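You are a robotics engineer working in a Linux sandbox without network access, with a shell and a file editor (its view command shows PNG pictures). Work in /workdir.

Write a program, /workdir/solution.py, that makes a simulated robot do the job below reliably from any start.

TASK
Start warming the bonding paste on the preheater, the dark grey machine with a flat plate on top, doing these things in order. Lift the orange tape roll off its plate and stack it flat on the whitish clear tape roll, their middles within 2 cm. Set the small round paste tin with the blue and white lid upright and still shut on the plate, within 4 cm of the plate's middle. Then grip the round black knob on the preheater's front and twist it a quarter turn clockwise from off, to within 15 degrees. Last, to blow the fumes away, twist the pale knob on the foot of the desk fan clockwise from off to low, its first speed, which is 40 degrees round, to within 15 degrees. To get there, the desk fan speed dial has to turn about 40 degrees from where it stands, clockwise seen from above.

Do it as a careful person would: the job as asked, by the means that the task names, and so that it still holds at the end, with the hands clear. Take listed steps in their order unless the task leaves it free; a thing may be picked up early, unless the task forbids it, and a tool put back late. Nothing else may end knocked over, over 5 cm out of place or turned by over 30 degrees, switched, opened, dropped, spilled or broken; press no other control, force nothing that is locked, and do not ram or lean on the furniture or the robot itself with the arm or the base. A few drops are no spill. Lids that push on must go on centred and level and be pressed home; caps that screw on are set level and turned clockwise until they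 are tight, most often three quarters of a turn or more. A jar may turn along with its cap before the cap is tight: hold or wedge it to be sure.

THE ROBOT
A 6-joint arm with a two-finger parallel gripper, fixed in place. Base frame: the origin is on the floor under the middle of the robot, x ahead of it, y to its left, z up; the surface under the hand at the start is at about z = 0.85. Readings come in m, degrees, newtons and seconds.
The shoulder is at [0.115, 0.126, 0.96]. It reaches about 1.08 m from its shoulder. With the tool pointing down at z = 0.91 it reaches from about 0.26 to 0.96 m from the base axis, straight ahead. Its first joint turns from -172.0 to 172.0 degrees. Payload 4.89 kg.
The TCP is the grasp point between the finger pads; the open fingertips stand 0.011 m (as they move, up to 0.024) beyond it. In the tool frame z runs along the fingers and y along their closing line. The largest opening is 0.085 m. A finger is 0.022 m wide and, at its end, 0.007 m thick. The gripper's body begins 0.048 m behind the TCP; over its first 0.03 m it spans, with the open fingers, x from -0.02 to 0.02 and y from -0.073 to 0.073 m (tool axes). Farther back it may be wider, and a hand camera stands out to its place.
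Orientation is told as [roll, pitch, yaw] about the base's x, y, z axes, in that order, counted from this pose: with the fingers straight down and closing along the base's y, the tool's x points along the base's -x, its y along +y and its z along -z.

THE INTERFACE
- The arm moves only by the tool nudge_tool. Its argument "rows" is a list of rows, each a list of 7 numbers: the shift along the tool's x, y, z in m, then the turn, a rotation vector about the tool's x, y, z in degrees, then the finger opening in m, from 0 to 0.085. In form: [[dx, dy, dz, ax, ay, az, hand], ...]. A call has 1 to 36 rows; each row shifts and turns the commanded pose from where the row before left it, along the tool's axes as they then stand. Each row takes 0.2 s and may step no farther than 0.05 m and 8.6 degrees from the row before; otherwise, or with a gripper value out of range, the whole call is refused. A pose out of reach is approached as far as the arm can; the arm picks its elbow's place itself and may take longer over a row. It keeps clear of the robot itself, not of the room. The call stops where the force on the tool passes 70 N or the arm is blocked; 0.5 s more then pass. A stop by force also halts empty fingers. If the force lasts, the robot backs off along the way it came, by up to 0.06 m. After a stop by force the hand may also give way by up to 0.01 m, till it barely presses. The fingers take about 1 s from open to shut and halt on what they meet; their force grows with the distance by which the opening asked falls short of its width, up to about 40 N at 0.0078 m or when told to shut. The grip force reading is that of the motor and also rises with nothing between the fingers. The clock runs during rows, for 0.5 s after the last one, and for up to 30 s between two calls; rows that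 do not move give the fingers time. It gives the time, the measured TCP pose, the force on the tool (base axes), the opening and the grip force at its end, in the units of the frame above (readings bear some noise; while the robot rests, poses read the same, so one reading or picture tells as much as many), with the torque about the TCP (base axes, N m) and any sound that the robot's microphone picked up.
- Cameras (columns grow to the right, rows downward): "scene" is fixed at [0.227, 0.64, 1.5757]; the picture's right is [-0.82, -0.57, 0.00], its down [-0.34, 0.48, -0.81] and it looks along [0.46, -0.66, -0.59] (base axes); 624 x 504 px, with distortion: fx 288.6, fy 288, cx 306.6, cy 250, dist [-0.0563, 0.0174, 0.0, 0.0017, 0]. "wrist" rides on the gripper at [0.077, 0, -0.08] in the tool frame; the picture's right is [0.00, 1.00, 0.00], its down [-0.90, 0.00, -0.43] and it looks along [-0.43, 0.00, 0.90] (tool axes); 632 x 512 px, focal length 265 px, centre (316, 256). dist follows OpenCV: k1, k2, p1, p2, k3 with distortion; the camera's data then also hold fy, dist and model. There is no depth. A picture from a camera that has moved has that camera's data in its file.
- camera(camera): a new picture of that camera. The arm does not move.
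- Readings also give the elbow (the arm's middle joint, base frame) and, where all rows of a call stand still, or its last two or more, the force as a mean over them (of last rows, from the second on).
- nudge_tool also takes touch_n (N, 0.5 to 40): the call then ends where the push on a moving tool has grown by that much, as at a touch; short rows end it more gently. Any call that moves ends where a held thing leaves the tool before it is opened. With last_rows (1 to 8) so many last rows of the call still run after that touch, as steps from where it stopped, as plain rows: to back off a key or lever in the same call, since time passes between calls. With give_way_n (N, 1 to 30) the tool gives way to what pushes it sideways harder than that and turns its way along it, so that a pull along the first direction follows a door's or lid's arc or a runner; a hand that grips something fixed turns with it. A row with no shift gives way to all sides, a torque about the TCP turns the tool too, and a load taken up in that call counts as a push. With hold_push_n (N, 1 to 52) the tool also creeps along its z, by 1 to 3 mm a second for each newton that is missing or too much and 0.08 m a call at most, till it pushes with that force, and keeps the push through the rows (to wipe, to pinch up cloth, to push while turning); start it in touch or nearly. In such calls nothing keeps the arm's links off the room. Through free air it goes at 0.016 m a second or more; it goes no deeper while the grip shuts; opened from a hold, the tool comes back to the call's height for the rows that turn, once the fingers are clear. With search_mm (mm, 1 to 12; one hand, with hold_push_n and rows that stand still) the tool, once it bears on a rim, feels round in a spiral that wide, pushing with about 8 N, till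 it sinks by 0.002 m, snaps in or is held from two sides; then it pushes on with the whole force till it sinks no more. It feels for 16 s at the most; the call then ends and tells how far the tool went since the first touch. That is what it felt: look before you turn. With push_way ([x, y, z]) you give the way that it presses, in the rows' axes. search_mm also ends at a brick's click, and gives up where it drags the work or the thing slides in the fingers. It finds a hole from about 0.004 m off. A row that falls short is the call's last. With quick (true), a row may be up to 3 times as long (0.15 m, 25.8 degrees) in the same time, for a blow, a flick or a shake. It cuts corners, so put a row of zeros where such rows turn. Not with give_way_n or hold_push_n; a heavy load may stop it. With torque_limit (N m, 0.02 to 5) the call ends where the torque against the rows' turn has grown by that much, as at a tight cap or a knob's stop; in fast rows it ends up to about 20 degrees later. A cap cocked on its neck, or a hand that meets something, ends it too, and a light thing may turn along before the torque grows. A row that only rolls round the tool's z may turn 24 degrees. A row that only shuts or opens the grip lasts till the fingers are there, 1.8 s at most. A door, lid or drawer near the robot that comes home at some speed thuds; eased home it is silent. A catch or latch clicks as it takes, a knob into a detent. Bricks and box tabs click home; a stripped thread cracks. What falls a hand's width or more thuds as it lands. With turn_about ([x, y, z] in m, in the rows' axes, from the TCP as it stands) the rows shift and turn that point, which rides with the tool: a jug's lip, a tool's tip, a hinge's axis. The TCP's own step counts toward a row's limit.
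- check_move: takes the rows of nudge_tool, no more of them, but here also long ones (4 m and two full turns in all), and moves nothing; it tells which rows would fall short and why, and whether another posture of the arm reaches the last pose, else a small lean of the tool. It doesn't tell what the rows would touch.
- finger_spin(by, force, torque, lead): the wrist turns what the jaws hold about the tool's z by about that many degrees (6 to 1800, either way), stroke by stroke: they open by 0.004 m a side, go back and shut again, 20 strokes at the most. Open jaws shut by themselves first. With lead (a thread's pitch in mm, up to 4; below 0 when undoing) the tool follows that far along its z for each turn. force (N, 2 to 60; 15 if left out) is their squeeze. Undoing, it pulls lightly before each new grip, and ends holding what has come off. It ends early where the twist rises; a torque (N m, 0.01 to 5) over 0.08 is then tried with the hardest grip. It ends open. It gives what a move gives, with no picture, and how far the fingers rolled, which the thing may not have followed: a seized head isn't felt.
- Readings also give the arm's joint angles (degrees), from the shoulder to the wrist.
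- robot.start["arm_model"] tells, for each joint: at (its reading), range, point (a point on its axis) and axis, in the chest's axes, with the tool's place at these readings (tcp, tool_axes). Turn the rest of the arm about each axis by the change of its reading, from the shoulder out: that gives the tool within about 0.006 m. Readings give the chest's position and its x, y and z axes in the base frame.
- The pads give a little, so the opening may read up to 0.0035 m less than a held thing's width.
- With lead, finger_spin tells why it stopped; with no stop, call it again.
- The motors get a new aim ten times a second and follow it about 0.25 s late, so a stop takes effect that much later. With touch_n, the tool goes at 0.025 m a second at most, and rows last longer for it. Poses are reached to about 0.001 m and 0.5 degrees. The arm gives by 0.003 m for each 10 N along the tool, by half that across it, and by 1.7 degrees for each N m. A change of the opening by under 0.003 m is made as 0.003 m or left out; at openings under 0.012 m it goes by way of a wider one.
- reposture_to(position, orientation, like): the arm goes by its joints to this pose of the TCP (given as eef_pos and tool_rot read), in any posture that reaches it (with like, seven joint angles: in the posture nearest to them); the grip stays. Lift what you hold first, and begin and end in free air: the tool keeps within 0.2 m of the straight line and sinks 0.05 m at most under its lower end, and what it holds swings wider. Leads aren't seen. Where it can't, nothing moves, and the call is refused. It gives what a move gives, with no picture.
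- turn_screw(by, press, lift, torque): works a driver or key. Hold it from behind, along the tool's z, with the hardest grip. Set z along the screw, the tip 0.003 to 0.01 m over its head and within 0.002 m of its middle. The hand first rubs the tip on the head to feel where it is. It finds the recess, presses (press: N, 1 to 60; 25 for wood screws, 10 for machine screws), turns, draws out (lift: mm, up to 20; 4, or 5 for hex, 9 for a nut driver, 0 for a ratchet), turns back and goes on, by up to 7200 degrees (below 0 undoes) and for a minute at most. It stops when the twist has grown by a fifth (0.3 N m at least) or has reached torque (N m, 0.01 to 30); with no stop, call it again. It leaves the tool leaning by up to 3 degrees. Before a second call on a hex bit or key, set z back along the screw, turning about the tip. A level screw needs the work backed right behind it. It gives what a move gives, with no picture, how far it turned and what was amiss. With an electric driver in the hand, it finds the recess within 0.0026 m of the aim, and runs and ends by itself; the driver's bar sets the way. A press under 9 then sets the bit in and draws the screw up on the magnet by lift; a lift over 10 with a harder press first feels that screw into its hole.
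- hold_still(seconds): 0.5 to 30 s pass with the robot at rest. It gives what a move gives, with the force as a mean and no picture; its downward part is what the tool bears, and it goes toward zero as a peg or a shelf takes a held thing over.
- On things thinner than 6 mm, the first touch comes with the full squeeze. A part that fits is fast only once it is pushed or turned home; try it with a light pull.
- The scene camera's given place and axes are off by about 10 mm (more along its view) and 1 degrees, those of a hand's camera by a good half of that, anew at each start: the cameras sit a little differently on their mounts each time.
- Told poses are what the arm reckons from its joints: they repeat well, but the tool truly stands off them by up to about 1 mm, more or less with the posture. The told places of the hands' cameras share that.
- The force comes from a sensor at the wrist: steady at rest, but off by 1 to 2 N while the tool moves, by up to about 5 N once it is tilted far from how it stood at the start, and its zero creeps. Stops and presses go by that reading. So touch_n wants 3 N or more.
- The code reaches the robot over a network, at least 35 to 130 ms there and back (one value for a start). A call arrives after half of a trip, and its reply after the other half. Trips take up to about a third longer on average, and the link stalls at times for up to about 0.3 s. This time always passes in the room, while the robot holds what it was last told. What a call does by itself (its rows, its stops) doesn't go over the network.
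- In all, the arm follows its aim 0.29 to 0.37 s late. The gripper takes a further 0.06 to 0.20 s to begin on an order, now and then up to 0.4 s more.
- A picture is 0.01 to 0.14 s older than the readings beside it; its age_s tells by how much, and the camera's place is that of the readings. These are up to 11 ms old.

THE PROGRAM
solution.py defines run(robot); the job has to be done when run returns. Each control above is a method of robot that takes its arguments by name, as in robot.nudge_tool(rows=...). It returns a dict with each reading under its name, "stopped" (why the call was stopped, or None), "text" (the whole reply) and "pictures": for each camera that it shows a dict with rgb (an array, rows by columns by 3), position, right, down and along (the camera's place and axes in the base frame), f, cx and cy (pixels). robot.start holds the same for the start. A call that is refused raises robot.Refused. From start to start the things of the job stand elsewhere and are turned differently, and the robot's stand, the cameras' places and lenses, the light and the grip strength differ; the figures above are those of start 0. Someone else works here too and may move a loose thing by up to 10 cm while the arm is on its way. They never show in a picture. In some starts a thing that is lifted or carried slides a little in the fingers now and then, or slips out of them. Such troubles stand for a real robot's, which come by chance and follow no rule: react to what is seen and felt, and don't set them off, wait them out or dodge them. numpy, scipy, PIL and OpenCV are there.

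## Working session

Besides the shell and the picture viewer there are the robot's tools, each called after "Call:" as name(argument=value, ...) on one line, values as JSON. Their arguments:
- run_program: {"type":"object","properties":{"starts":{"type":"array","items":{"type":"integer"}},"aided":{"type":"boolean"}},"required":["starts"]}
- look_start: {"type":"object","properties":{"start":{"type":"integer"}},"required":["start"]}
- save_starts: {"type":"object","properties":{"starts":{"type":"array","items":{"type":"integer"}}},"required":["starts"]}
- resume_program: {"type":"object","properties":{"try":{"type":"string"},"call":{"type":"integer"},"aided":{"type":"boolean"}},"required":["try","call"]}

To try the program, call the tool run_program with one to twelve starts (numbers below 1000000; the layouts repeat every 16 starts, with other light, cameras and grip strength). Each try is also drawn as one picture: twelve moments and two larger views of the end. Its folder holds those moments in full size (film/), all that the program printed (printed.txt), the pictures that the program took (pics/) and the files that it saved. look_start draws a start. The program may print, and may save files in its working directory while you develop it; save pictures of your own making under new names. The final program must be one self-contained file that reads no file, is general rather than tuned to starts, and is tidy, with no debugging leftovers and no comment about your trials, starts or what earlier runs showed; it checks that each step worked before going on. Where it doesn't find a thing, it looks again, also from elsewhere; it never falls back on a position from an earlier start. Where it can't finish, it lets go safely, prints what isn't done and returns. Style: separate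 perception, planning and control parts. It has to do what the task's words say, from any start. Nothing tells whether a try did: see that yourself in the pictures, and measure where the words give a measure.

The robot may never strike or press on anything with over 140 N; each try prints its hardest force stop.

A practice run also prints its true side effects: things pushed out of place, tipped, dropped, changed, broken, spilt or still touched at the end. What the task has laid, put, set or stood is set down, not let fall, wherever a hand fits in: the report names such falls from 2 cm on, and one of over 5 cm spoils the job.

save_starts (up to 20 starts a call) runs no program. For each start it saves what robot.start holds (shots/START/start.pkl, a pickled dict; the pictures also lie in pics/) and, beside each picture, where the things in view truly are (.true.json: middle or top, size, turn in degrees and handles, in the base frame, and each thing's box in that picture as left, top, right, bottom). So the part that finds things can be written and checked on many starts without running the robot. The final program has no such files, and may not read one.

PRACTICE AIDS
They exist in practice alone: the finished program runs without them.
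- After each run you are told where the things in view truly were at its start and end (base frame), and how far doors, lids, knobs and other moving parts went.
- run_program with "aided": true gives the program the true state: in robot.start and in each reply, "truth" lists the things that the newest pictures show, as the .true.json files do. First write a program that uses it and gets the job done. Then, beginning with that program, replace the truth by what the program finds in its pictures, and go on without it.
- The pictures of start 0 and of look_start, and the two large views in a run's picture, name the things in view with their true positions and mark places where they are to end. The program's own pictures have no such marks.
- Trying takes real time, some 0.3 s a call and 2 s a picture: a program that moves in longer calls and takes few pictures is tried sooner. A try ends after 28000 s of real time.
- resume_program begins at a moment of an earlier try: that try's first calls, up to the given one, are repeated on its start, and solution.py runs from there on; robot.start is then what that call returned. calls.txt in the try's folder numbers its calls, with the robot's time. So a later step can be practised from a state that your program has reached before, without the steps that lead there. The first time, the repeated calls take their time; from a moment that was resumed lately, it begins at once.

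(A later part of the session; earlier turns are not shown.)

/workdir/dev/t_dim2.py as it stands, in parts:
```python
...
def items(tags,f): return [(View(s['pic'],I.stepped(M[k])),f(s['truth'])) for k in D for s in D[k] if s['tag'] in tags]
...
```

```bash
cd /workdir && cut -c1-190 runs/005_start100/log.txt | grep -v "set_fingers" | sed 's/, /,/g' | head -150
```

```text
> survey
    0.0000 follow [0.298,-0.2487,1.2531] [0.0,0.0,0.0] F [0.0,0.0,0.0] T [0.0,0.0,0.0] o 0.0852 0.0000 
    2.4000 follow [0.5598,-0.0795,1.22] [-0.1,-19.9,-0.1] F [-0.9,-1.5,0.5] T [0.17,-0.14,0.04] o 0.0852 0.1000 
  pic 1
    3.4000 follow [0.5598,-0.0797,1.2199] [-0.1,-20.1,-0.1] F [-0.9,-1.7,0.7] T [0.19,-0.11,0.05] o 0.0852 0.1000 
    6.1000 follow [0.5598,0.2804,1.2205] [-0.3,-20.0,-0.1] F [-0.8,-1.1,0.3] T [0.11,-0.11,0.03] o 0.0852 0.0000 
  pic 2
    7.2000 follow [0.5598,0.2803,1.2206] [-0.1,-20.1,-0.1] F [-0.2,-1.1,0.6] T [0.11,-0.02,0.03] o 0.0852 0.0000 
    9.1000 follow [0.5606,0.0996,1.2193] [0.3,-20.0,0.1] F [-0.6,-1.2,0.4] T [0.13,-0.06,0.02] o 0.0852 0.0000 
  pic 3
  fit find_mount [-0.0004 0.0029 -0.0099 t0.1 y0.2] sup 0.99 2nd 0.41
  fit find_preheater [0.8808 0.1534 0.9280 t0.0 y0.1] sup 0.85 2nd 0.52
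  fit find_fan_foot [0.9229 -0.1869 0.8500 t0.0 y0.0] sup 0.65 2nd 0.25
  fit find_dial [0.8624 -0.1596 0.8854 t0.0 y0.0] sup 0.67 2nd 0.31
  fit find_dial [0.8631 -0.1601 0.8866 t0.0 y-24.7] sup 0.90 2nd 0.00
> stack_rolls
  fit find_lying:orange_outline [0.8384 0.1628 0.9280 t0.0 y0.0] sup 0.90 2nd 0.56
    10.1000 follow [0.5606,0.0994,1.2193] [0.2,-20.0,0.1] F [-0.6,-1.2,1.0] T [0.12,-0.03,0.03] o 0.0852 0.0000 
    25.4000 follow [0.7977,0.1791,1.0399] [-0.1,-12.5,-21.9] F [0.1,-0.8,0.2] T [0.09,0.01,0.0] o 0.0852 0.0000 
  pic 4
    26.4000 follow [0.7977,0.179,1.039] [0.0,-12.5,-21.9] F [-0.3,-1.0,0.5] T [0.13,-0.03,0.0] o 0.0852 0.1000 
    28.9000 follow [0.7987,0.1464,1.0397] [0.0,-12.3,22.0] F [0.1,-1.7,0.4] T [0.21,0.03,0.02] o 0.0852 0.1000 
  pic 5
  fit find_lying:orange_outline [0.8341 0.1630 0.9280 t0.0 y0.0] sup 0.70 2nd 0.15
  fit find_clear_roll [0.5871 0.2576 0.8500 t0.0 y0.0] sup 0.97 2nd 0.24
    29.9000 follow [0.7987,0.1465,1.0397] [0.0,-12.3,22.0] F [-0.2,-1.6,0.5] T [0.2,0.0,0.02] o 0.0852 0.0000 
    35.5000 follow [0.5474,0.2742,0.9628] [-0.2,-12.5,-22.0] F [-0.4,-1.3,0.7] T [0.17,-0.05,0.03] o 0.0852 0.1000 
  pic 6
    37.6000 follow [0.5475,0.2741,0.9628] [-0.2,-12.5,-21.9] F [-0.4,-1.2,0.7] T [0.16,-0.04,0.02] o 0.0852 0.1000 
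    40.0000 follow [0.5473,0.2417,0.9609] [0.1,-12.7,21.8] F [-0.8,-1.3,0.5] T [0.15,-0.1,0.0] o 0.0852 0.0000 
  pic 7
  fit find_clear_roll [0.5857 0.2581 0.8500 t0.0 y0.0] sup 0.87 2nd 0.16
  reach True
> pick_up [0.8341 0.1630 0.9280 t0.0 y0.0] [0.5857 0.2581 0.8620 t0.0 y0.0] [0.0000 0.0420 0.0270 t0.0 y180.0]
    42.6000 follow [0.5471,0.2418,0.9632] [0.1,-12.7,21.8] F [-0.6,-1.4,0.3] T [0.17,-0.08,0.01] o 0.0852 0.1000 
    45.0000 follow [0.8344,0.2046,0.9996] [-0.1,0.3,0.0] F [-0.2,-0.8,-0.2] T [0.1,-0.03,-0.01] o 0.0304 0.1000 
  pic 8
  fit find_lying:orange_outline [0.8340 0.1616 0.9280 t0.0 y0.0] sup 0.62 2nd 0.30
    50.6000 follow [0.8343,0.2052,0.9556] [0.2,-0.3,0.0] F [0.0,-0.8,0.6] T [0.11,0.0,0.0] o 0.0304 0.1000 
    50.6000 feel [0.8343,0.2052,0.9556] [0.2,-0.3,0.0] F [0.0,-0.8,0.6] T [0.11,0.0,0.0] o 0.0304 0.1000 0.0000
    53.2000 follow [0.8341,0.2051,0.9701] [0.2,-0.3,0.0] F [0.4,-1.8,-0.1] T [0.26,0.06,-0.02] o 0.0096 20.9000 
> line_up [0.8341 0.1630 0.9280 t0.0 y0.0] [0.5857 0.2581 0.8620 t0.0 y0.0] [0.0000 0.0420 0.0270 t0.0 y180.0]
    56.2000 follow [0.5858,0.2996,0.9705] [0.2,-0.3,0.0] F [-0.3,-0.4,-0.4] T [0.08,-0.04,-0.01] o 0.0096 20.2000 
  pic 9
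  fit find_clear_roll [0.5858 0.2584 0.8500 t0.0 y0.0] sup 0.54 2nd 0.28
    58.7000 follow [0.5854,0.3003,0.9236] [-0.1,0.1,0.0] F [-0.3,-0.6,-0.4] T [0.09,-0.04,0.01] o 0.0096 21.2000 
  pic 10
  fit find_clear_roll [0.5857 0.2574 0.8500 t0.0 y0.0] sup 0.51 2nd 0.22
  fit find_held:orange_outline [0.5857 0.2581 0.8921 t2.3 y0.0] sup 0.62 2nd 0.00
> set_down [0.8341 0.1630 0.9280 t0.0 y0.0] [0.5857 0.2581 0.8620 t0.0 y0.0] [0.0000 0.0420 0.0270 t0.0 y180.0]
    61.0000 follow [0.5853,0.3004,0.9234] [-0.1,0.1,0.0] F [-0.3,-0.6,-0.4] T [0.09,-0.03,0.0] o 0.0096 20.8000 
    64.4000 follow [0.5853,0.3003,0.8929] [-0.1,-0.1,0.0] F [0.0,-1.0,-0.4] T [0.16,0.0,0.0] o 0.0096 20.8000 stopped in row 14: the force on the tool changed by as much as was asked
    64.4000 feel [0.5853,0.3003,0.8929] [-0.1,-0.1,0.0] F [0.0,-1.0,-0.4] T [0.16,0.0,0.0] o 0.0096 20.8000 0.0119
> let_go 0.0300
    67.4000 follow [0.5856,0.2995,0.9617] [0.3,0.1,0.0] F [0.1,-1.0,-0.1] T [0.14,0.01,-0.03] o 0.0300 0.0000 
> stack_rolls
    67.4000 follow [0.5856,0.2995,0.9617] [0.3,0.1,0.0] F [0.1,-1.0,-0.1] T [0.14,0.01,-0.03] o 0.0300 0.0000 
    69.2000 follow [0.5457,0.2737,0.9628] [0.3,-12.0,-22.1] F [0.4,-1.2,0.3] T [0.15,0.07,0.01] o 0.0852 0.2000 
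  pic 11
    71.3000 follow [0.5458,0.2737,0.9634] [0.3,-12.0,-22.1] F [0.1,-0.6,0.2] T [0.07,0.03,-0.01] o 0.0852 0.2000 
    73.8000 follow [0.5456,0.2426,0.9619] [-0.1,-12.3,22.1] F [-0.9,-0.4,0.4] T [0.03,-0.11,-0.02] o 0.0852 0.1000 
  pic 12
  fit find_lying:orange_outline [0.5866 0.2587 0.8620 t0.0 y0.0] sup 0.78 2nd 0.12
  fit find_clear_roll None sup 0.20 2nd 0.00
> place_tin
  fit find_lying:tin_outline [0.6591 0.0383 0.8500 t0.0 y0.0] sup 0.92 2nd 0.28
    80.7000 follow [0.5456,0.2428,0.9631] [-0.1,-12.3,22.1] F [-0.6,-0.4,0.3] T [0.03,-0.07,-0.02] o 0.0852 0.2000 
    83.1000 follow [0.6189,0.054,0.9623] [0.2,-12.7,-22.0] F [-0.1,-0.8,0.3] T [0.08,0.01,0.0] o 0.0852 0.1000 
  pic 13
    85.3000 follow [0.6189,0.0543,0.9635] [0.2,-12.7,-22.0] F [0.0,-1.3,0.0] T [0.14,0.02,0.01] o 0.0852 0.0000 
    87.7000 follow [0.6194,0.0223,0.9617] [-0.1,-12.5,22.0] F [-0.5,-1.1,0.1] T [0.15,-0.06,0.01] o 0.0852 0.1000 
  pic 14
  fit find_lying:tin_outline [0.6575 0.0395 0.8500 t0.0 y0.0] sup 0.91 2nd 0.18
  reach True
> pick_up [0.6575 0.0395 0.8500 t0.0 y0.0] [0.8808 0.1534 0.9280 t0.0 y0.0] [0.0000 0.0000 0.0222 t0.0 y180.0]
    90.6000 follow [0.6196,0.0224,0.9637] [-0.1,-12.5,22.0] F [0.3,-0.9,0.4] T [0.11,0.05,0.01] o 0.0852 0.1000 
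    92.4000 follow [0.6571,0.0396,0.9263] [-0.2,0.2,-0.1] F [0.4,-0.5,0.3] T [0.08,0.06,-0.01] o 0.0780 0.0000 
  pic 15
  fit find_lying:tin_outline [0.6574 0.0393 0.8500 t0.0 y0.0] sup 0.86 2nd 0.16
    98.4000 follow [0.6573,0.0394,0.8731] [0.1,-0.2,-0.1] F [0.2,-0.7,0.1] T [0.1,0.04,-0.01] o 0.0780 0.1000 
    98.4000 feel [0.6573,0.0394,0.8731] [0.1,-0.2,-0.1] F [0.2,-0.7,0.1] T [0.1,0.04,-0.01] o 0.0780 0.1000 0.0000
    102.6000 follow [0.6572,0.0392,0.9665] [0.1,-0.2,-0.1] F [-0.2,-0.6,-1.3] T [0.07,-0.02,-0.02] o 0.0556 20.5000 
> line_up [0.6575 0.0395 0.8500 t0.0 y0.0] [0.8808 0.1534 0.9280 t0.0 y0.0] [0.0000 0.0000 0.0222 t0.0 y180.0]
    105.6000 follow [0.8804,0.1528,0.9672] [0.1,-0.2,-0.1] F [-0.4,-0.8,-0.4] T [0.09,-0.08,-0.01] o 0.0556 20.8000 
  pic 16
  fit find_held:tin_outline [0.8802 0.1522 0.9444 t0.2 y-0.1] sup 0.78 2nd 0.00
> set_down [0.6575 0.0395 0.8500 t0.0 y0.0] [0.8808 0.1534 0.9280 t0.0 y0.0] [0.0000 0.0000 0.0222 t0.0 y180.0]
    107.8000 follow [0.8806,0.1542,0.9669] [0.1,-0.2,0.2] F [0.0,-0.9,-1.4] T [0.1,-0.01,-0.01] o 0.0556 20.3000 
    110.1000 follow [0.8805,0.1539,0.9512] [0.0,-0.2,0.4] F [-0.7,-0.7,0.7] T [0.09,-0.13,-0.01] o 0.0556 20.5000 stopped in row 8: the force on the tool changed by as much as was as
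    110.1000 feel [0.8805,0.1539,0.9512] [0.0,-0.2,0.4] F [-0.7,-0.7,0.7] T [0.09,-0.13,-0.01] o 0.0556 20.5000 0.0090
> let_go 0.0780
    112.7000 follow [0.8806,0.1541,0.9862] [0.0,-0.2,0.4] F [-0.2,-0.6,-0.2] T [0.08,-0.01,-0.03] o 0.0784 0.0000 
> place_tin
    112.7000 follow [0.8806,0.1541,0.9862] [0.0,-0.2,0.4] F [-0.2,-0.6,-0.2] T [0.08,-0.01,-0.03] o 0.0784 0.0000 
    114.3000 follow [0.8408,0.1702,1.0406] [0.1,-12.3,-22.3] F [0.1,-1.5,0.5] T [0.18,0.04,0.0] o 0.0852 0.0000 
  pic 17
    115.3000 follow [0.8408,0.1702,1.0403] [0.0,-12.3,-22.3] F [0.3,-1.6,0.3] T [0.2,0.06,0.01] o 0.0852 0.0000 
    117.6000 follow [0.8413,0.1374,1.0401] [-0.2,-12.6,22.3] F [-0.9,-1.3,0.2] T [0.15,-0.12,-0.01] o 0.0852 0.0000 
  pic 18
  fit find_lying:tin_outline [0.8808 0.1535 0.9280 t0.0 y0.0] sup 0.88 2nd 0.18
> turn_on_heat
    118.6000 follow [0.8413,0.1372,1.0401] [-0.1,-12.6,22.3] F [-0.9,-1.2,0.3] T [0.15,-0.1,-0.01] o 0.0852 0.1000 
    121.1000 follow [0.6923,0.1539,0.9769] [-0.2,-31.6,-0.2] F [-1.2,-1.3,1.1] T [0.11,-0.06,0.06] o 0.0852 0.0000 
  pic 19
  fit find_knob [0.7696 0.0991 0.8851 t90.0 y0.0] sup 0.95 2nd 0.67
    122.1000 follow [0.6927,0.1537,0.976] [-0.3,-31.4,-0.1] F [-0.7,-1.4,1.3] T [0.12,0.01,0.07] o 0.0852 0.0000 
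    124.0000 follow [0.7334,0.1124,0.9479] [0.3,-34.3,-20.1] F [-0.4,-2.0,1.6] T [0.21,0.09,0.13] o 0.0852 0.0000 
  pic 20
    126.1000 follow [0.7335,0.1126,0.9648] [0.3,-34.3,-20.0] F [-0.2,-1.7,0.5] T [0.15,0.02,0.06] o 0.0852 0.1000 
    128.3000 follow [0.7332,0.0862,0.9476] [0.1,-34.5,20.0] F [-1.3,-1.6,1.5] T [0.11,-0.05,0.05] o 0.0852 0.1000 
  pic 21
  fit find_knob [0.7694 0.0995 0.8846 t90.0 y0.0] sup 1.00 2nd 0.51
  fit read_knob [0.7694 0.0995 0.8845 t90.0 y90.1] sup 1.00 2nd 0.00
> twist preheater's knob [0.7467 0.1089 0.8939 t48.5 y-165.5] 90.2628
    131.0000 follow [0.7334,0.0863,0.965] [0.2,-34.4,20.0] F [-1.5,-2.3,1.3] T [0.19,-0.08,0.07] o 0.0852 0.0000 
    133.8000 follow [0.7152,0.1322,0.9164] [-47.2,-14.1,14.4] F [1.2,-0.5,0.8] T [0.05,0.19,-0.12] o 0.0452 0.0000 
    137.8000 follow [0.7475,0.1095,0.8945] [-47.1,-14.1,14.4] F [0.2,-0.5,0.7] T [0.05,0.09,-0.03] o 0.0452 0.0000 
    137.8000 feel [0.7475,0.1095,0.8945] [-47.1,-14.1,14.4] F [0.2,-0.5,0.7] T [0.05,0.09,-0.03] o 0.0452 0.0000 0.0000
    144.6000 follow [0.7473,0.0899,0.8943] [46.9,-14.0,-14.6] F [-2.3,-4.4,0.1] T [-0.16,-0.06,-0.16] o 0.0264 21.0000 
> let_go 0.0450
    147.4000 follow [0.7154,0.0677,0.918] [47.0,-14.0,-14.6] F [-2.1,-2.0,2.1] T [-0.01,-0.13,-0.15] o 0.0452 0.1000 
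> turn_on_heat
    148.6000 follow [0.7153,0.0674,0.9956] [46.9,-14.0,-14.6] F [-1.3,-2.1,1.9] T [0.03,-0.07,-0.08] o 0.0452 0.0000 
    151.5000 follow [0.7336,0.1132,0.9479] [0.2,-34.6,-20.1] F [-1.3,-1.4,1.7] T [0.16,-0.01,0.11] o 0.0852 0.0000 
  pic 22
    153.6000 follow [0.7338,0.113,0.9654] [0.2,-34.6,-20.1] F [-0.9,-1.7,0.8] T [0.16,-0.04,0.08] o 0.0852 0.0000 
    155.8000 follow [0.7335,0.087,0.9471] [-0.2,-34.4,20.3] F [-1.6,-2.0,2.2] T [0.12,-0.04,0.06] o 0.0852 0.0000 
  pic 23
  fit read_knob [0.7694 0.0994 0.8841 t90.0 y-89.9] sup 0.82 2nd 0.00
> turn_on_fan
    158.3000 follow [0.7334,0.0867,0.9654] [-0.2,-34.4,20.2] F [-1.5,-1.8,1.5] T [0.12,-0.07,0.03] o 0.0852 0.0000 
    160.5000 follow [0.7829,-0.1164,1.0066] [0.1,-29.4,-28.5] F [0.0,-1.4,0.6] T [0.15,0.05,0.04] o 0.0852 0.0000 
  pic 24
    161.5000 follow [0.783,-0.1165,1.0068] [-0.1,-29.5,-28.5] F [-0.5,-1.4,0.5] T [0.13,0.0,0.05] o 0.0852 0.1000 
    163.6000 follow [0.7737,-0.1778,1.0066] [-0.1,-30.0,11.4] F [-0.7,-1.7,1.6] T [0.14,0.02,0.06] o 0.0852 0.0000 
  pic 25
  fit find_dial [0.8614 -0.1581 0.8853 t0.0 y0.0] sup 0.74 2nd 0.21
  fit find_dial [0.8620 -0.1582 0.8852 t0.0 y-25.4] sup 0.88 2nd 0.00
> twist fan's dial [0.8523 -0.1598 0.9136 t45.0 y-169.7] 46.0000
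    164.6000 follow [0.7737,-0.1776,1.0065] [-0.1,-30.0,11.3] F [-0.8,-1.9,1.7] T [0.16,0.01,0.07] o 0.0852 0.0000 
    166.8000 follow [0.8,-0.1693,0.9665] [0.1,-44.8,10.7] F [-1.5,-2.8,1.9] T [0.17,0.02,0.2] o 0.0500 0.0000 
    172.6000 follow [0.8519,-0.1598,0.9131] [0.1,-44.8,10.6] F [-1.5,-2.5,2.7] T [0.12,0.1,0.18] o 0.0500 0.1000 
    172.6000 feel [0.8519,-0.1598,0.9131] [0.1,-44.8,10.6] F [-1.5,-2.5,2.7] T [0.12,0.1,0.18] o 0.0500 0.1000 0.0000
    177.2000 follow [0.8534,-0.1522,0.9135] [0.3,-44.7,-35.7] F [1.4,-0.9,1.4] T [0.37,-0.02,0.1] o 0.0308 20.8000 
> let_go 0.0500
    180.2000 follow [0.81,-0.1223,0.9658] [-0.2,-44.9,-35.4] F [-0.3,-1.6,1.2] T [0.17,0.08,0.1] o 0.0508 0.0000 
> turn_on_fan
    181.2000 follow [0.81,-0.1224,0.9726] [-0.2,-44.9,-35.4] F [-0.3,-2.3,1.4] T [0.24,0.1,0.15] o 0.0504 0.0000 
    182.7000 follow [0.7832,-0.1168,1.0061] [-0.2,-29.5,-28.2] F [0.3,-0.9,0.4] T [0.07,0.06,0.01] o 0.0852 0.1000 
  pic 26
```

View /workdir/runs/005_start100/film.png

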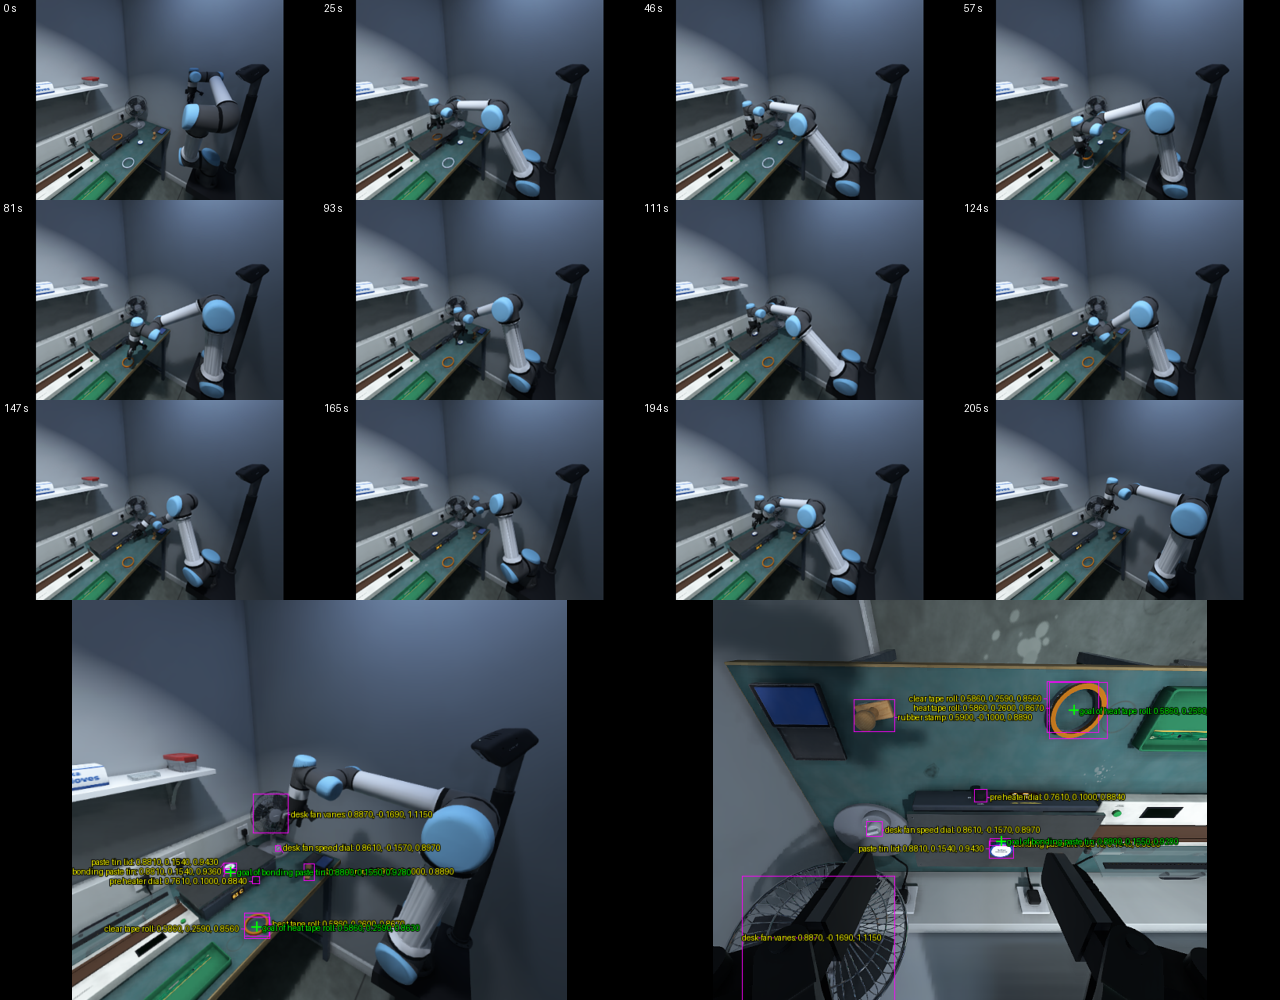

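Call:
run_program(starts=[112,113,114,115,117,118,119,120,122,123,124,125])

```text
start 112: the program ran to its end; ended at 218 s after 134 calls; force stops 0; side effects: none; picture: runs/006_start112/film.png
truly, at the start (base frame, m): heat tape roll middle [0.909, 0.047, 0.933], turned 168.0 degrees; clear tape roll middle [0.615, 0.102, 0.856], turned 87.0 degrees; bonding paste tin middle [0.657, -0.06, 0.858], turned -90.0 degrees; preheater plate top [0.88, 0.055, 0.928], turned -90.0 degrees; preheater dial middle [0.761, 0.0, 0.884], turned to 0.0 degrees (shut 0.0, open 270.0); desk fan speed dial middle [0.861, -0.257, 0.897], turned to 0.0 degrees (shut 0.0, open 120.0); paste tin lid middle [0.657, -0.06, 0.865], turned -90.0 degrees
truly, at the end (base frame, m): heat tape roll middle [0.613, 0.101, 0.867], turned 169.0 degrees; clear tape roll middle [0.615, 0.102, 0.856], turned 87.0 degrees; bonding paste tin middle [0.879, 0.056, 0.936], turned -90.0 degrees; preheater plate top [0.88, 0.055, 0.928], turned -90.0 degrees; preheater dial middle [0.761, 0.0, 0.884], turned to 90.1 degrees (shut 0.0, open 270.0); desk fan speed dial middle [0.861, -0.257, 0.897], turned to 46.3 degrees (shut 0.0, open 120.0); paste tin lid middle [0.879, 0.056, 0.943], turned -90.0 degrees; rubber stamp middle [0.59, -0.2, 0.889], turned -80.0 degrees; preheater middle [0.877, 0.055, 0.889], turned -90.0 degrees
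truly, parts that move: preheater dial turns from 0 (shut) to 270 (open) degrees: 0 at the start, 0 to 90.1 on the way, 90.1 at the end; desk fan speed dial turns from 0 (shut) to 120 (open) degrees: 0 at the start, 0 to 46.3 on the way, 46.3 at the end; desk fan vanes turns from 0 (shut) to 180 (open) degrees: -0 at the start, -0 to 49071.6 on the way, 49071.6 at the end; test button slides from 0 (shut) to 3 (open) mm: -0 at the start, -0 to -0 on the way, -0 at the end
The job is done.

start 113: the program ran to its end; ended at 195 s after 134 calls; force stops 0; side effects: none; picture: runs/006_start113/film.png
truly, at the start (base frame, m): heat tape roll middle [0.857, 0.19, 0.933], turned 165.0 degrees; clear tape roll middle [0.679, 0.173, 0.856], turned -76.0 degrees; bonding paste tin middle [0.657, -0.01, 0.858], turned -90.0 degrees; preheater plate top [0.88, 0.105, 0.928], turned -90.0 degrees; preheater dial middle [0.761, 0.05, 0.884], turned to 0.0 degrees (shut 0.0, open 270.0); desk fan speed dial middle [0.861, -0.208, 0.897], turned to 0.0 degrees (shut 0.0, open 120.0)
truly, at the end (base frame, m): heat tape roll middle [0.679, 0.173, 0.867], turned 162.0 degrees; clear tape roll middle [0.679, 0.173, 0.856], turned -76.0 degrees; bonding paste tin middle [0.876, 0.102, 0.936], turned -90.0 degrees; preheater plate top [0.88, 0.105, 0.928], turned -90.0 degrees; preheater dial middle [0.761, 0.05, 0.884], turned to 90.1 degrees (shut 0.0, open 270.0); desk fan speed dial middle [0.861, -0.208, 0.897], turned to 45.8 degrees (shut 0.0, open 120.0); rubber stamp middle [0.59, -0.15, 0.889], turned -80.0 degrees; paste tin lid middle [0.876, 0.102, 0.943], turned -90.0 degrees; desk fan vanes middle [0.887, -0.22, 1.115], turned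 to 65108.4 degrees (shut 0.0, open 180.0); preheater middle [0.877, 0.105, 0.889], turned -90.0 degrees
truly, parts that move: preheater dial turns from 0 (shut) to 270 (open) degrees: 0 at the start, 0 to 90.1 on the way, 90.1 at the end; desk fan speed dial turns from 0 (shut) to 120 (open) degrees: 0 at the start, 0 to 45.8 on the way, 45.8 at the end; desk fan vanes turns from 0 (shut) to 180 (open) degrees: -0 at the start, -0 to 65108.4 on the way, 65108.4 at the end; test button slides from 0 (shut) to 3 (open) mm: -0 at the start, -0 to -0 on the way, -0 at the end; tester lid turns from 0 (shut) to 100 (open) degrees: 100 at the start, 100 to 100 on the way, 100 at the end
The job is done.

start 114: the program ran to its end; ended at 210 s after 134 calls; force stops 0; side effects: none; picture: runs/006_start114/film.png
truly, at the start (base frame, m): heat tape roll middle [0.856, 0.189, 0.933], turned 143.0 degrees; clear tape roll middle [0.618, 0.268, 0.856], turned 113.0 degrees; bonding paste tin middle [0.657, -0.01, 0.858], turned -90.0 degrees; preheater plate top [0.88, 0.105, 0.928], turned -90.0 degrees; preheater dial middle [0.761, 0.05, 0.884], turned to 0.0 degrees (shut 0.0, open 270.0); desk fan speed dial middle [0.861, -0.207, 0.897], turned to 0.0 degrees (shut 0.0, open 120.0); rubber stamp middle [0.59, -0.15, 0.889], turned -80.0 degrees; ink pad middle [0.62, -0.29, 0.858], turned -90.0 degrees; desk fan vanes middle [0.887, -0.219, 1.115], turned to -0.0 degrees (shut 0.0, open 180.0); paste tin lid middle [0.657, -0.01, 0.865], turned -90.0 degrees
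truly, at the end (base frame, m): heat tape roll middle [0.617, 0.268, 0.867], turned 143.0 degrees; clear tape roll middle [0.618, 0.268, 0.856], turned 113.0 degrees; bonding paste tin middle [0.878, 0.103, 0.936], turned -90.0 degrees; preheater plate top [0.88, 0.105, 0.928], turned -90.0 degrees; preheater dial middle [0.761, 0.05, 0.884], turned to 90.3 degrees (shut 0.0, open 270.0); desk fan speed dial middle [0.861, -0.207, 0.897], turned to 47.2 degrees (shut 0.0, open 120.0); rubber stamp middle [0.59, -0.15, 0.889], turned -80.0 degrees; paste tin lid middle [0.878, 0.103, 0.943], turned -90.0 degrees; desk fan vanes middle [0.887, -0.22, 1.115], turned to 72051.5 degrees (shut 0.0, open 180.0); preheater middle [0.877, 0.105, 0.889], turned -90.0 degrees
truly, parts that move: preheater dial turns from 0 (shut) to 270 (open) degrees: 0 at the start, 0 to 90.3 on the way, 90.3 at the end; desk fan speed dial turns from 0 (shut) to 120 (open) degrees: 0 at the start, 0 to 47.2 on the way, 47.2 at the end; desk fan vanes turns from 0 (shut) to 180 (open) degrees: -0 at the start, -0 to 72051.5 on the way, 72051.5 at the end; test button slides from 0 (shut) to 3 (open) mm: -0 at the start, -0 to -0 on the way, -0 at the end; tester lid turns from 0 (shut) to 100 (open) degrees: 100 at the start, 100 to 100 on the way, 100 at the end
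The job is done.

start 115: the program ran to its end; ended at 208 s after 142 calls; force stops 0; side effects: none; picture: runs/006_start115/film.png
truly, at the start (base frame, m): heat tape roll middle [0.933, 0.127, 0.933], turned -110.0 degrees; clear tape roll middle [0.668, 0.242, 0.856], turned -25.0 degrees; bonding paste tin middle [0.657, 0.04, 0.858], turned -90.0 degrees; preheater plate top [0.88, 0.155, 0.928], turned -90.0 degrees; preheater dial middle [0.761, 0.1, 0.884], turned to 0.0 degrees (shut 0.0, open 270.0); desk fan speed dial middle [0.861, -0.157, 0.897], turned to 0.0 degrees (shut 0.0, open 120.0); ink pad middle [0.62, -0.24, 0.858], turned -90.0 degrees; rubber stamp middle [0.59, -0.1, 0.889], turned -80.0 degrees
truly, at the end (base frame, m): heat tape roll middle [0.668, 0.24, 0.867], turned -83.0 degrees; clear tape roll middle [0.668, 0.242, 0.856], turned -24.0 degrees; bonding paste tin middle [0.881, 0.156, 0.936], turned -90.0 degrees; preheater plate top [0.88, 0.155, 0.928], turned -90.0 degrees; preheater dial middle [0.761, 0.1, 0.884], turned to 90.0 degrees (shut 0.0, open 270.0); desk fan speed dial middle [0.861, -0.157, 0.897], turned to 46.6 degrees (shut 0.0, open 120.0); rubber stamp middle [0.59, -0.1, 0.889], turned -80.0 degrees; desk fan vanes middle [0.887, -0.169, 1.115], turned to 69021.9 degrees (shut 0.0, open 180.0); paste tin lid middle [0.881, 0.156, 0.943], turned -90.0 degrees
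truly, parts that move: preheater dial turns from 0 (shut) to 270 (open) degrees: 0 at the start, 0 to 90 on the way, 90 at the end; desk fan speed dial turns from 0 (shut) to 120 (open) degrees: 0 at the start, 0 to 46.6 on the way, 46.6 at the end; desk fan vanes turns from 0 (shut) to 180 (open) degrees: -0 at the start, -0 to 69021.9 on the way, 69021.9 at the end; test button slides from 0 (shut) to 3 (open) mm: -0 at the start, -0 to -0 on the way, -0 at the end
The job is done.

start 117: the program did not end by itself; ended at 103 s after 67 calls; force stops 0; side effects: none; picture: runs/006_start117/film.png
truly, at the start (base frame, m): heat tape roll middle [0.851, 0.15, 0.933], turned 103.0 degrees; clear tape roll middle [0.569, 0.15, 0.856], turned -82.0 degrees; bonding paste tin middle [0.657, -0.06, 0.858], turned -90.0 degrees; preheater plate top [0.88, 0.055, 0.928], turned -90.0 degrees; preheater dial middle [0.761, 0.0, 0.884], turned to 0.0 degrees (shut 0.0, open 270.0); desk fan speed dial middle [0.861, -0.257, 0.897], turned to 0.0 degrees (shut 0.0, open 120.0); rubber stamp middle [0.59, -0.2, 0.889], turned -80.0 degrees; ink pad middle [0.62, -0.34, 0.858], turned -90.0 degrees; paste tin lid middle [0.657, -0.06, 0.865], turned -90.0 degrees; desk fan vanes middle [0.887, -0.269, 1.115], turned to -0.0 degrees (shut 0.0, open 180.0)
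truly, at the end (base frame, m): heat tape roll middle [0.568, 0.15, 0.867], turned 102.0 degrees; clear tape roll middle [0.569, 0.15, 0.856], turned -82.0 degrees; bonding paste tin middle [0.657, -0.06, 0.858], turned -90.0 degrees; preheater plate top [0.88, 0.055, 0.928], turned -90.0 degrees; preheater dial middle [0.761, 0.0, 0.884], turned to 0.0 degrees (shut 0.0, open 270.0); desk fan speed dial middle [0.861, -0.257, 0.897], turned to 0.0 degrees (shut 0.0, open 120.0); paste tin lid middle [0.657, -0.06, 0.865], turned -90.0 degrees; test button middle [0.806, 0.325, 0.894], slid to -0.0 (shut 0.0, open 0.003); preheater middle [0.877, 0.055, 0.889], turned -90.0 degrees; passed tray middle [0.6, 0.53, 0.864], turned -90.0 degrees; SB-3227 source board middle [0.632, 0.53, 0.855], turned -90.0 degrees
truly, parts that move: preheater dial turns from 0 (shut) to 270 (open) degrees: 0 at the start, 0 to 0 on the way, 0 at the end; desk fan speed dial turns from 0 (shut) to 120 (open) degrees: 0 at the start, 0 to 0 on the way, 0 at the end; desk fan vanes turns from 0 (shut) to 180 (open) degrees: -0 at the start, -0 to -0 on the way, -0 at the end; test button slides from 0 (shut) to 3 (open) mm: -0 at the start, -0 to -0 on the way, -0 at the end; tester lid turns from 0 (shut) to 100 (open) degrees: 100 at the start, 100 to 100 on the way, 100 at the end
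Looking again: the orange tape roll has been moved

start 118: the program ran to its end; ended at 263 s after 134 calls; force stops 0; side effects: none; picture: runs/006_start118/film.png
truly, at the start (base frame, m): heat tape roll middle [0.895, -0.017, 0.933], turned 75.0 degrees; clear tape roll middle [0.667, 0.09, 0.856], turned 5.0 degrees; bonding paste tin middle [0.707, -0.06, 0.858], turned -90.0 degrees; preheater plate top [0.93, 0.055, 0.928], turned -90.0 degrees; preheater dial middle [0.811, 0.0, 0.884], turned to 0.0 degrees (shut 0.0, open 270.0); desk fan speed dial middle [0.911, -0.258, 0.897], turned to 0.0 degrees (shut 0.0, open 120.0); rubber stamp middle [0.64, -0.2, 0.889], turned -80.0 degrees; paste tin lid middle [0.707, -0.06, 0.865], turned -90.0 degrees
truly, at the end (base frame, m): heat tape roll middle [0.667, 0.09, 0.867], turned 78.0 degrees; clear tape roll middle [0.667, 0.09, 0.856], turned 5.0 degrees; bonding paste tin middle [0.929, 0.054, 0.936], turned -90.0 degrees; preheater plate top [0.93, 0.055, 0.928], turned -90.0 degrees; preheater dial middle [0.811, 0.0, 0.884], turned to 89.7 degrees (shut 0.0, open 270.0); desk fan speed dial middle [0.911, -0.258, 0.897], turned to 46.3 degrees (shut 0.0, open 120.0); rubber stamp middle [0.64, -0.2, 0.889], turned -80.0 degrees; paste tin lid middle [0.929, 0.054, 0.943], turned -90.0 degrees
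truly, parts that move: preheater dial turns from 0 (shut) to 270 (open) degrees: 0 at the start, 0 to 89.7 on the way, 89.7 at the end; desk fan speed dial turns from 0 (shut) to 120 (open) degrees: 0 at the start, 0 to 46.5 on the way, 46.3 at the end; desk fan vanes turns from 0 (shut) to 180 (open) degrees: -0 at the start, -0 to 57785.3 on the way, 57785.3 at the end; test button slides from 0 (shut) to 3 (open) mm: -0 at the start, -0 to -0 on the way, -0 at the end
The job is done.

start 119: the program ran to its end; ended at 194 s after 134 calls; force stops 0; side effects: none; picture: runs/006_start119/film.png
truly, at the start (base frame, m): heat tape roll middle [0.833, 0.089, 0.933], turned 179.0 degrees; clear tape roll middle [0.678, 0.325, 0.856], turned -85.0 degrees; bonding paste tin middle [0.657, 0.04, 0.858], turned -90.0 degrees; preheater plate top [0.88, 0.155, 0.928], turned -90.0 degrees; preheater dial middle [0.761, 0.1, 0.884], turned to 0.0 degrees (shut 0.0, open 270.0); desk fan speed dial middle [0.861, -0.158, 0.897], turned to 0.0 degrees (shut 0.0, open 120.0)
truly, at the end (base frame, m): heat tape roll middle [0.677, 0.324, 0.867], turned -176.0 degrees; clear tape roll middle [0.678, 0.325, 0.856], turned -85.0 degrees; bonding paste tin middle [0.878, 0.153, 0.936], turned -89.0 degrees; preheater plate top [0.88, 0.155, 0.928], turned -90.0 degrees; preheater dial middle [0.761, 0.1, 0.884], turned to 90.5 degrees (shut 0.0, open 270.0); desk fan speed dial middle [0.861, -0.158, 0.897], turned to 46.3 degrees (shut 0.0, open 120.0); rubber stamp middle [0.59, -0.1, 0.889], turned -80.0 degrees; desk fan vanes middle [0.887, -0.17, 1.115], turned to 67204.1 degrees (shut 0.0, open 180.0); paste tin lid middle [0.878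, 0.153, 0.943], turned -89.0 degrees
truly, parts that move: preheater dial turns from 0 (shut) to 270 (open) degrees: 0 at the start, 0 to 90.5 on the way, 90.5 at the end; desk fan speed dial turns from 0 (shut) to 120 (open) degrees: 0 at the start, 0 to 46.3 on the way, 46.3 at the end; desk fan vanes turns from 0 (shut) to 180 (open) degrees: -0 at the start, -0 to 67204.1 on the way, 67204.1 at the end; test button slides from 0 (shut) to 3 (open) mm: -0 at the start, -0 to -0 on the way, -0 at the end; tester lid turns from 0 (shut) to 100 (open) degrees: 100 at the start, 100 to 100 on the way, 100 at the end
The job is done.

start 120: the program ran to its end; ended at 212 s after 134 calls; force stops 0; side effects: none; picture: runs/006_start120/film.png
truly, at the start (base frame, m): heat tape roll middle [0.881, 0.016, 0.933], turned 63.0 degrees; clear tape roll middle [0.597, 0.198, 0.856], turned -50.0 degrees; bonding paste tin middle [0.657, -0.01, 0.858], turned -90.0 degrees; preheater plate top [0.88, 0.105, 0.928], turned -90.0 degrees; preheater dial middle [0.761, 0.05, 0.884], turned to 0.0 degrees (shut 0.0, open 270.0); desk fan speed dial middle [0.861, -0.207, 0.897], turned to 0.0 degrees (shut 0.0, open 120.0); rubber stamp middle [0.59, -0.15, 0.889], turned -80.0 degrees; ink pad middle [0.62, -0.29, 0.858], turned -90.0 degrees; desk fan vanes middle [0.887, -0.219, 1.115], turned to -0.0 degrees (shut 0.0, open 180.0); paste tin lid middle [0.657, -0.01, 0.865], turned -90.0 degrees
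truly, at the end (base frame, m): heat tape roll middle [0.597, 0.198, 0.867], turned 66.0 degrees; clear tape roll middle [0.597, 0.198, 0.856], turned -50.0 degrees; bonding paste tin middle [0.879, 0.103, 0.936], turned -91.0 degrees; preheater plate top [0.88, 0.105, 0.928], turned -90.0 degrees; preheater dial middle [0.761, 0.05, 0.884], turned to 90.2 degrees (shut 0.0, open 270.0); desk fan speed dial middle [0.861, -0.207, 0.897], turned to 46.9 degrees (shut 0.0, open 120.0); rubber stamp middle [0.59, -0.15, 0.889], turned -80.0 degrees; paste tin lid middle [0.879, 0.103, 0.943], turned -91.0 degrees; desk fan vanes middle [0.887, -0.219, 1.115], turned to 69930.8 degrees (shut 0.0, open 180.0); preheater middle [0.877, 0.105, 0.889], turned -90.0 degrees
truly, parts that move: preheater dial turns from 0 (shut) to 270 (open) degrees: 0 at the start, 0 to 90.2 on the way, 90.2 at the end; desk fan speed dial turns from 0 (shut) to 120 (open) degrees: 0 at the start, 0 to 46.9 on the way, 46.9 at the end; desk fan vanes turns from 0 (shut) to 180 (open) degrees: -0 at the start, -0 to 69930.8 on the way, 69930.8 at the end; test button slides from 0 (shut) to 3 (open) mm: -0 at the start, -0 to -0 on the way, -0 at the end
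The job is done.

start 122: the program ran to its end; ended at 272 s after 155 calls; force stops 0; side effects: none; picture: runs/006_start122/film.png
truly, at the start (base frame, m): heat tape roll middle [0.881, 0.262, 0.933], turned -73.0 degrees; clear tape roll middle [0.624, 0.268, 0.856], turned -167.0 degrees; bonding paste tin middle [0.657, -0.01, 0.858], turned -90.0 degrees; preheater plate top [0.88, 0.105, 0.928], turned -90.0 degrees; preheater dial middle [0.761, 0.05, 0.884], turned to 0.0 degrees (shut 0.0, open 270.0); desk fan speed dial middle [0.861, -0.207, 0.897], turned to 0.0 degrees (shut 0.0, open 120.0); paste tin lid middle [0.657, -0.01, 0.865], turned -90.0 degrees; rubber stamp middle [0.59, -0.15, 0.889], turned -80.0 degrees
truly, at the end (base frame, m): heat tape roll middle [0.623, 0.268, 0.867], turned -73.0 degrees; clear tape roll middle [0.624, 0.268, 0.856], turned -167.0 degrees; bonding paste tin middle [0.877, 0.105, 0.936], turned -90.0 degrees; preheater plate top [0.88, 0.105, 0.928], turned -90.0 degrees; preheater dial middle [0.761, 0.05, 0.884], turned to 89.6 degrees (shut 0.0, open 270.0); desk fan speed dial middle [0.861, -0.207, 0.897], turned to 47.6 degrees (shut 0.0, open 120.0); rubber stamp middle [0.59, -0.15, 0.889], turned -80.0 degrees; paste tin lid middle [0.877, 0.105, 0.943], turned -90.0 degrees; desk fan vanes middle [0.887, -0.219, 1.115], turned to 84723.1 degrees (shut 0.0, open 180.0); preheater middle [0.877, 0.105, 0.889], turned -90.0 degrees
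truly, parts that move: preheater dial turns from 0 (shut) to 270 (open) degrees: 0 at the start, 0 to 89.6 on the way, 89.6 at the end; desk fan speed dial turns from 0 (shut) to 120 (open) degrees: 0 at the start, 0 to 47.6 on the way, 47.6 at the end; desk fan vanes turns from 0 (shut) to 180 (open) degrees: -0 at the start, -0 to 84723.1 on the way, 84723.1 at the end; test button slides from 0 (shut) to 3 (open) mm: -0 at the start, -0 to -0 on the way, -0 at the end; tester lid turns from 0 (shut) to 100 (open) degrees: 100 at the start, 100 to 100 on the way, 100 at the end
Looking again: the orange tape roll has been moved
The job is done.

start 123: the program did not end by itself; ended at 10 s after 9 calls; force stops 0; side effects: none; picture: runs/006_start123/film.png
truly, at the start (base frame, m): heat tape roll middle [0.866, -0.033, 0.933], turned 49.0 degrees; clear tape roll middle [0.558, 0.199, 0.856], turned -171.0 degrees; preheater plate top [0.88, 0.055, 0.928], turned -90.0 degrees; preheater dial middle [0.761, 0.0, 0.884], turned to 0.0 degrees (shut 0.0, open 270.0); desk fan speed dial middle [0.861, -0.257, 0.897], turned to 0.0 degrees (shut 0.0, open 120.0)
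truly, at the end (base frame, m): heat tape roll middle [0.866, -0.033, 0.933], turned 49.0 degrees; clear tape roll middle [0.558, 0.199, 0.856], turned -171.0 degrees; preheater plate top [0.88, 0.055, 0.928], turned -90.0 degrees; preheater dial middle [0.761, 0.0, 0.884], turned to 0.0 degrees (shut 0.0, open 270.0); desk fan speed dial middle [0.861, -0.257, 0.897], turned to 0.0 degrees (shut 0.0, open 120.0); paste tin lid middle [0.657, -0.06, 0.865], turned -90.0 degrees
truly, parts that move: preheater dial turns from 0 (shut) to 270 (open) degrees: 0 at the start, 0 to 0 on the way, 0 at the end; desk fan speed dial turns from 0 (shut) to 120 (open) degrees: 0 at the start, 0 to 0 on the way, 0 at the end; desk fan vanes turns from 0 (shut) to 180 (open) degrees: -0 at the start, -0 to -0 on the way, -0 at the end; test button slides from 0 (shut) to 3 (open) mm: -0 at the start, -0 to -0 on the way, -0 at the end

start 124: the program ran to its end; ended at 228 s after 166 calls; force stops 0; side effects: none; picture: runs/006_start124/film.png
truly, at the start (base frame, m): heat tape roll middle [0.891, 0.057, 0.933], turned 150.0 degrees; clear tape roll middle [0.694, 0.149, 0.856], turned -174.0 degrees; bonding paste tin middle [0.707, -0.01, 0.858], turned -90.0 degrees; preheater plate top [0.93, 0.105, 0.928], turned -90.0 degrees; preheater dial middle [0.811, 0.05, 0.884], turned to 0.0 degrees (shut 0.0, open 270.0); desk fan speed dial middle [0.911, -0.208, 0.897], turned to 0.0 degrees (shut 0.0, open 120.0)
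truly, at the end (base frame, m): heat tape roll middle [0.692, 0.148, 0.867], turned -160.0 degrees; clear tape roll middle [0.694, 0.149, 0.856], turned -174.0 degrees; bonding paste tin middle [0.924, 0.104, 0.936], turned -90.0 degrees; preheater plate top [0.93, 0.105, 0.928], turned -90.0 degrees; preheater dial middle [0.811, 0.05, 0.884], turned to 86.2 degrees (shut 0.0, open 270.0); desk fan speed dial middle [0.911, -0.208, 0.897], turned to 46.1 degrees (shut 0.0, open 120.0); rubber stamp middle [0.64, -0.15, 0.889], turned -80.0 degrees; paste tin lid middle [0.924, 0.104, 0.943], turned -90.0 degrees
truly, parts that move: preheater dial turns from 0 (shut) to 270 (open) degrees: 0 at the start, 0 to 86.2 on the way, 86.2 at the end; desk fan speed dial turns from 0 (shut) to 120 (open) degrees: 0 at the start, 0 to 46.1 on the way, 46.1 at the end; desk fan vanes turns from 0 (shut) to 180 (open) degrees: -0 at the start, -0 to 47884.3 on the way, 47884.3 at the end; test button slides from 0 (shut) to 3 (open) mm: -0 at the start, -0 to -0 on the way, -0 at the end
Looking again: the orange tape roll has been moved
The job is done.

start 125: the program ran to its end; ended at 207 s after 148 calls; force stops 0; side effects: none; picture: runs/006_start125/film.png
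truly, at the start (base frame, m): heat tape roll middle [0.942, 0.2, 0.933], turned 162.0 degrees; clear tape roll middle [0.742, 0.259, 0.856], turned -107.0 degrees; bonding paste tin middle [0.707, -0.01, 0.858], turned -90.0 degrees; preheater plate top [0.93, 0.105, 0.928], turned -90.0 degrees; preheater dial middle [0.811, 0.05, 0.884], turned to 0.0 degrees (shut 0.0, open 270.0); desk fan speed dial middle [0.911, -0.208, 0.897], turned to 0.0 degrees (shut 0.0, open 120.0); rubber stamp middle [0.64, -0.15, 0.889], turned -80.0 degrees
truly, at the end (base frame, m): heat tape roll middle [0.743, 0.259, 0.867], turned 161.0 degrees; clear tape roll middle [0.742, 0.259, 0.856], turned -107.0 degrees; bonding paste tin middle [0.93, 0.104, 0.936], turned -90.0 degrees; preheater plate top [0.93, 0.105, 0.928], turned -90.0 degrees; preheater dial middle [0.811, 0.05, 0.884], turned to 89.8 degrees (shut 0.0, open 270.0); desk fan speed dial middle [0.911, -0.208, 0.897], turned to 46.1 degrees (shut 0.0, open 120.0); rubber stamp middle [0.64, -0.15, 0.889], turned -80.0 degrees
truly, parts that move: preheater dial turns from 0 (shut) to 270 (open) degrees: 0 at the start, 0 to 89.8 on the way, 89.8 at the end; desk fan speed dial turns from 0 (shut) to 120 (open) degrees: 0 at the start, 0 to 46.1 on the way, 46.1 at the end; desk fan vanes turns from 0 (shut) to 180 (open) degrees: -0 at the start, -0 to 45257 on the way, 45257 at the end; test button slides from 0 (shut) to 3 (open) mm: -0 at the start, -0 to -0 on the way, -0 at the end; tester lid turns from 0 (shut) to 100 (open) degrees: 100 at the start, 100 to 100 on the way, 100 at the end
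The job is done.
```

```bash
cd /workdir/dev && cat > sumlog.py <<'E'
import sys,glob,re,collections,numpy as np
S=collections.defaultdict(list)
for pat in sys.argv[1:]:
  for d in sorted(glob.glob('/workdir/runs/'+pat)):
    L=open(d+'/log.txt').read().split('\n'); n=d.split('/')[-1]; step=''; Fm=collections.defaultdict(float); notes=[]
    for l in L:
        if l.startswith('> '): step=l.split()[1]+(l.split()[2][:3] if l.split()[1]=='twist' else '')
        m=re.match(r'  fit (\S+) (None|\[.*\]) sup (\S+) 2nd (\S+)',l)
        if m: S[(step,m[1],m[2]!='None')].append((float(m[3]),float(m[4]),n))
        m=re.search(r' F \[(.*?)\]',l)
        if m: Fm[step]=max(Fm[step],np.linalg.norm([float(x) for x in m[1].split(',')]))
        if l.startswith('! '): notes.append(l[2:90])
    g=[re.findall(r't(\S+) y(\S+?)\]',l) for l in L if l.startswith('> pick_up')]
    print(n,'Fmax %.0f@%s'%max((v,k) for k,v in Fm.items()),'unreach',sum('reach False' in l for l in L),'grips',[(int(float(x[0][1])),int(float(x[1][1])),int(float(x[2][0]))) for x in g],notes)
for k,v in sorted(S.items()):
    a=min(v); print(*k,len(v),'sup %.2f..%.2f'%(a[0],max(v)[0]),a[2][4:],'margin %.2f'%min(x[0]-x[1] for x in v))
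E
python3 sumlog.py '006_*'
```

```text
006_start112 Fmax 5@twistpre unreach 0 grips [(0, 0, 0), (0, 0, 0)] []
006_start113 Fmax 6@twistfan unreach 0 grips [(0, 0, 0), (0, 0, 0)] []
006_start114 Fmax 5@twistfan unreach 0 grips [(0, 0, 0), (0, 0, 0)] []
006_start115 Fmax 4@twistpre unreach 8 grips [(-30, 0, 0), (0, 0, 0)] []
006_start117 Fmax 2@survey unreach 0 grips [(0, 0, 0), (0, 0, 0)] [' pick_up the orange tape roll has been moved', ' stack_rolls the orange tape roll has been moved']
006_start118 Fmax 7@twistpre unreach 0 grips [(0, 0, 0), (0, 0, 0)] []
006_start119 Fmax 6@twistpre unreach 0 grips [(0, 0, 0), (0, 0, 0)] []
006_start120 Fmax 5@twistpre unreach 0 grips [(0, 0, 0), (0, 0, 0)] []
006_start122 Fmax 5@twistpre unreach 1 grips [(0, 0, 0), (0, 0, 0), (0, 0, 0)] [' pick_up the orange tape roll has been moved', ' stack_rolls the orange tape roll has been moved']
006_start123 Fmax 2@survey unreach 0 grips [] []
006_start124 Fmax 5@twistfan unreach 12 grips [(0, 0, 0), (-45, 0, 0), (0, 0, 0)] [' pick_up the orange tape roll has been moved', ' stack_rolls the orange tape roll has been moved']
006_start125 Fmax 7@twistpre unreach 14 grips [(0, 0, 12), (0, 0, 0)] []
line_up find_clear_roll False 3 sup 0.26..0.43 start112 margin 0.07
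line_up find_clear_roll True 19 sup 0.49..0.80 start120 margin 0.11
line_up find_held:orange_outline True 11 sup 0.52..0.71 start119 margin 0.17
line_up find_held:tin_outline True 10 sup 0.75..0.82 start119 margin 0.52
pick_up find_lying:orange_outline True 14 sup 0.57..0.85 start124 margin 0.29
pick_up find_lying:tin_outline True 10 sup 0.84..0.93 start112 margin 0.45
place_tin find_lying:tin_outline True 40 sup 0.82..0.98 start124 margin 0.48
stack_rolls find_clear_roll False 21 sup 0.00..0.35 start112 margin 0.00
stack_rolls find_clear_roll True 25 sup 0.76..1.00 start112 margin 0.61
stack_rolls find_lying:orange_outline True 46 sup 0.61..0.96 start124 margin 0.26
survey find_dial True 24 sup 0.66..0.94 start123 margin 0.35
survey find_fan_foot True 12 sup 0.65..0.78 start120 margin 0.40
survey find_mount True 12 sup 0.95..0.99 start124 margin 0.46
survey find_preheater True 12 sup 0.74..0.92 start123 margin 0.10
turn_on_fan find_dial True 40 sup 0.65..0.93 start124 margin 0.35
turn_on_heat find_knob True 20 sup 0.60..1.00 start124 margin 0.38
turn_on_heat read_knob True 20 sup 0.60..1.00 start124 margin 0.60
```

```bash
cd /workdir/runs; for d in 006_start117 006_start123; do ls $d; cat $d/printed.txt; tail -n 3 $d/calls.txt | cut -c1-200; tail -n 4 $d/log.txt | cut -c1-170; done; free -m; cat /sys/fs/cgroup/memory.max /sys/fs/cgroup/memory.events /sys/fs/cgroup/memory.peak 2>/dev/null; ulimit -a | grep -i -E "mem|cpu"
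```

```text
calls.txt
film
film.png
log.txt
pics
printed.txt
solution.py
Looking again: the orange tape roll has been moved
65 101.7 s nudge_tool
66 102.7 s nudge_tool
67 102.8 s camera
  pic 17
  fit find_lying:orange_outline [0.5695 0.1499 0.8620 t0.0 y0.0] sup 0.79 2nd 0.12
  fit find_clear_roll None sup 0.14 2nd 0.11
> place_tin
calls.txt
film
film.png
log.txt
pics
printed.txt
solution.py
7 9.3 s nudge_tool
8 10.3 s nudge_tool
9 10.4 s camera
  fit find_fan_foot [0.9162 -0.2881 0.8500 t0.0 y0.0] sup 0.72 2nd 0.23
  fit find_dial [0.8567 -0.2599 0.8851 t0.0 y0.0] sup 0.66 2nd 0.31
  fit find_dial [0.8575 -0.2598 0.8857 t0.0 y-24.2] sup 0.87 2nd 0.00
> stack_rolls
               total        used        free      shared  buff/cache   available
Mem:            3984         345        3624          13         232        3638
Swap:              0           0           0
max locked memory           (kbytes, -l) 8192
max memory size             (kbytes, -m) unlimited
cpu time                   (seconds, -t) unlimited
virtual memory              (kbytes, -v) unlimited
```

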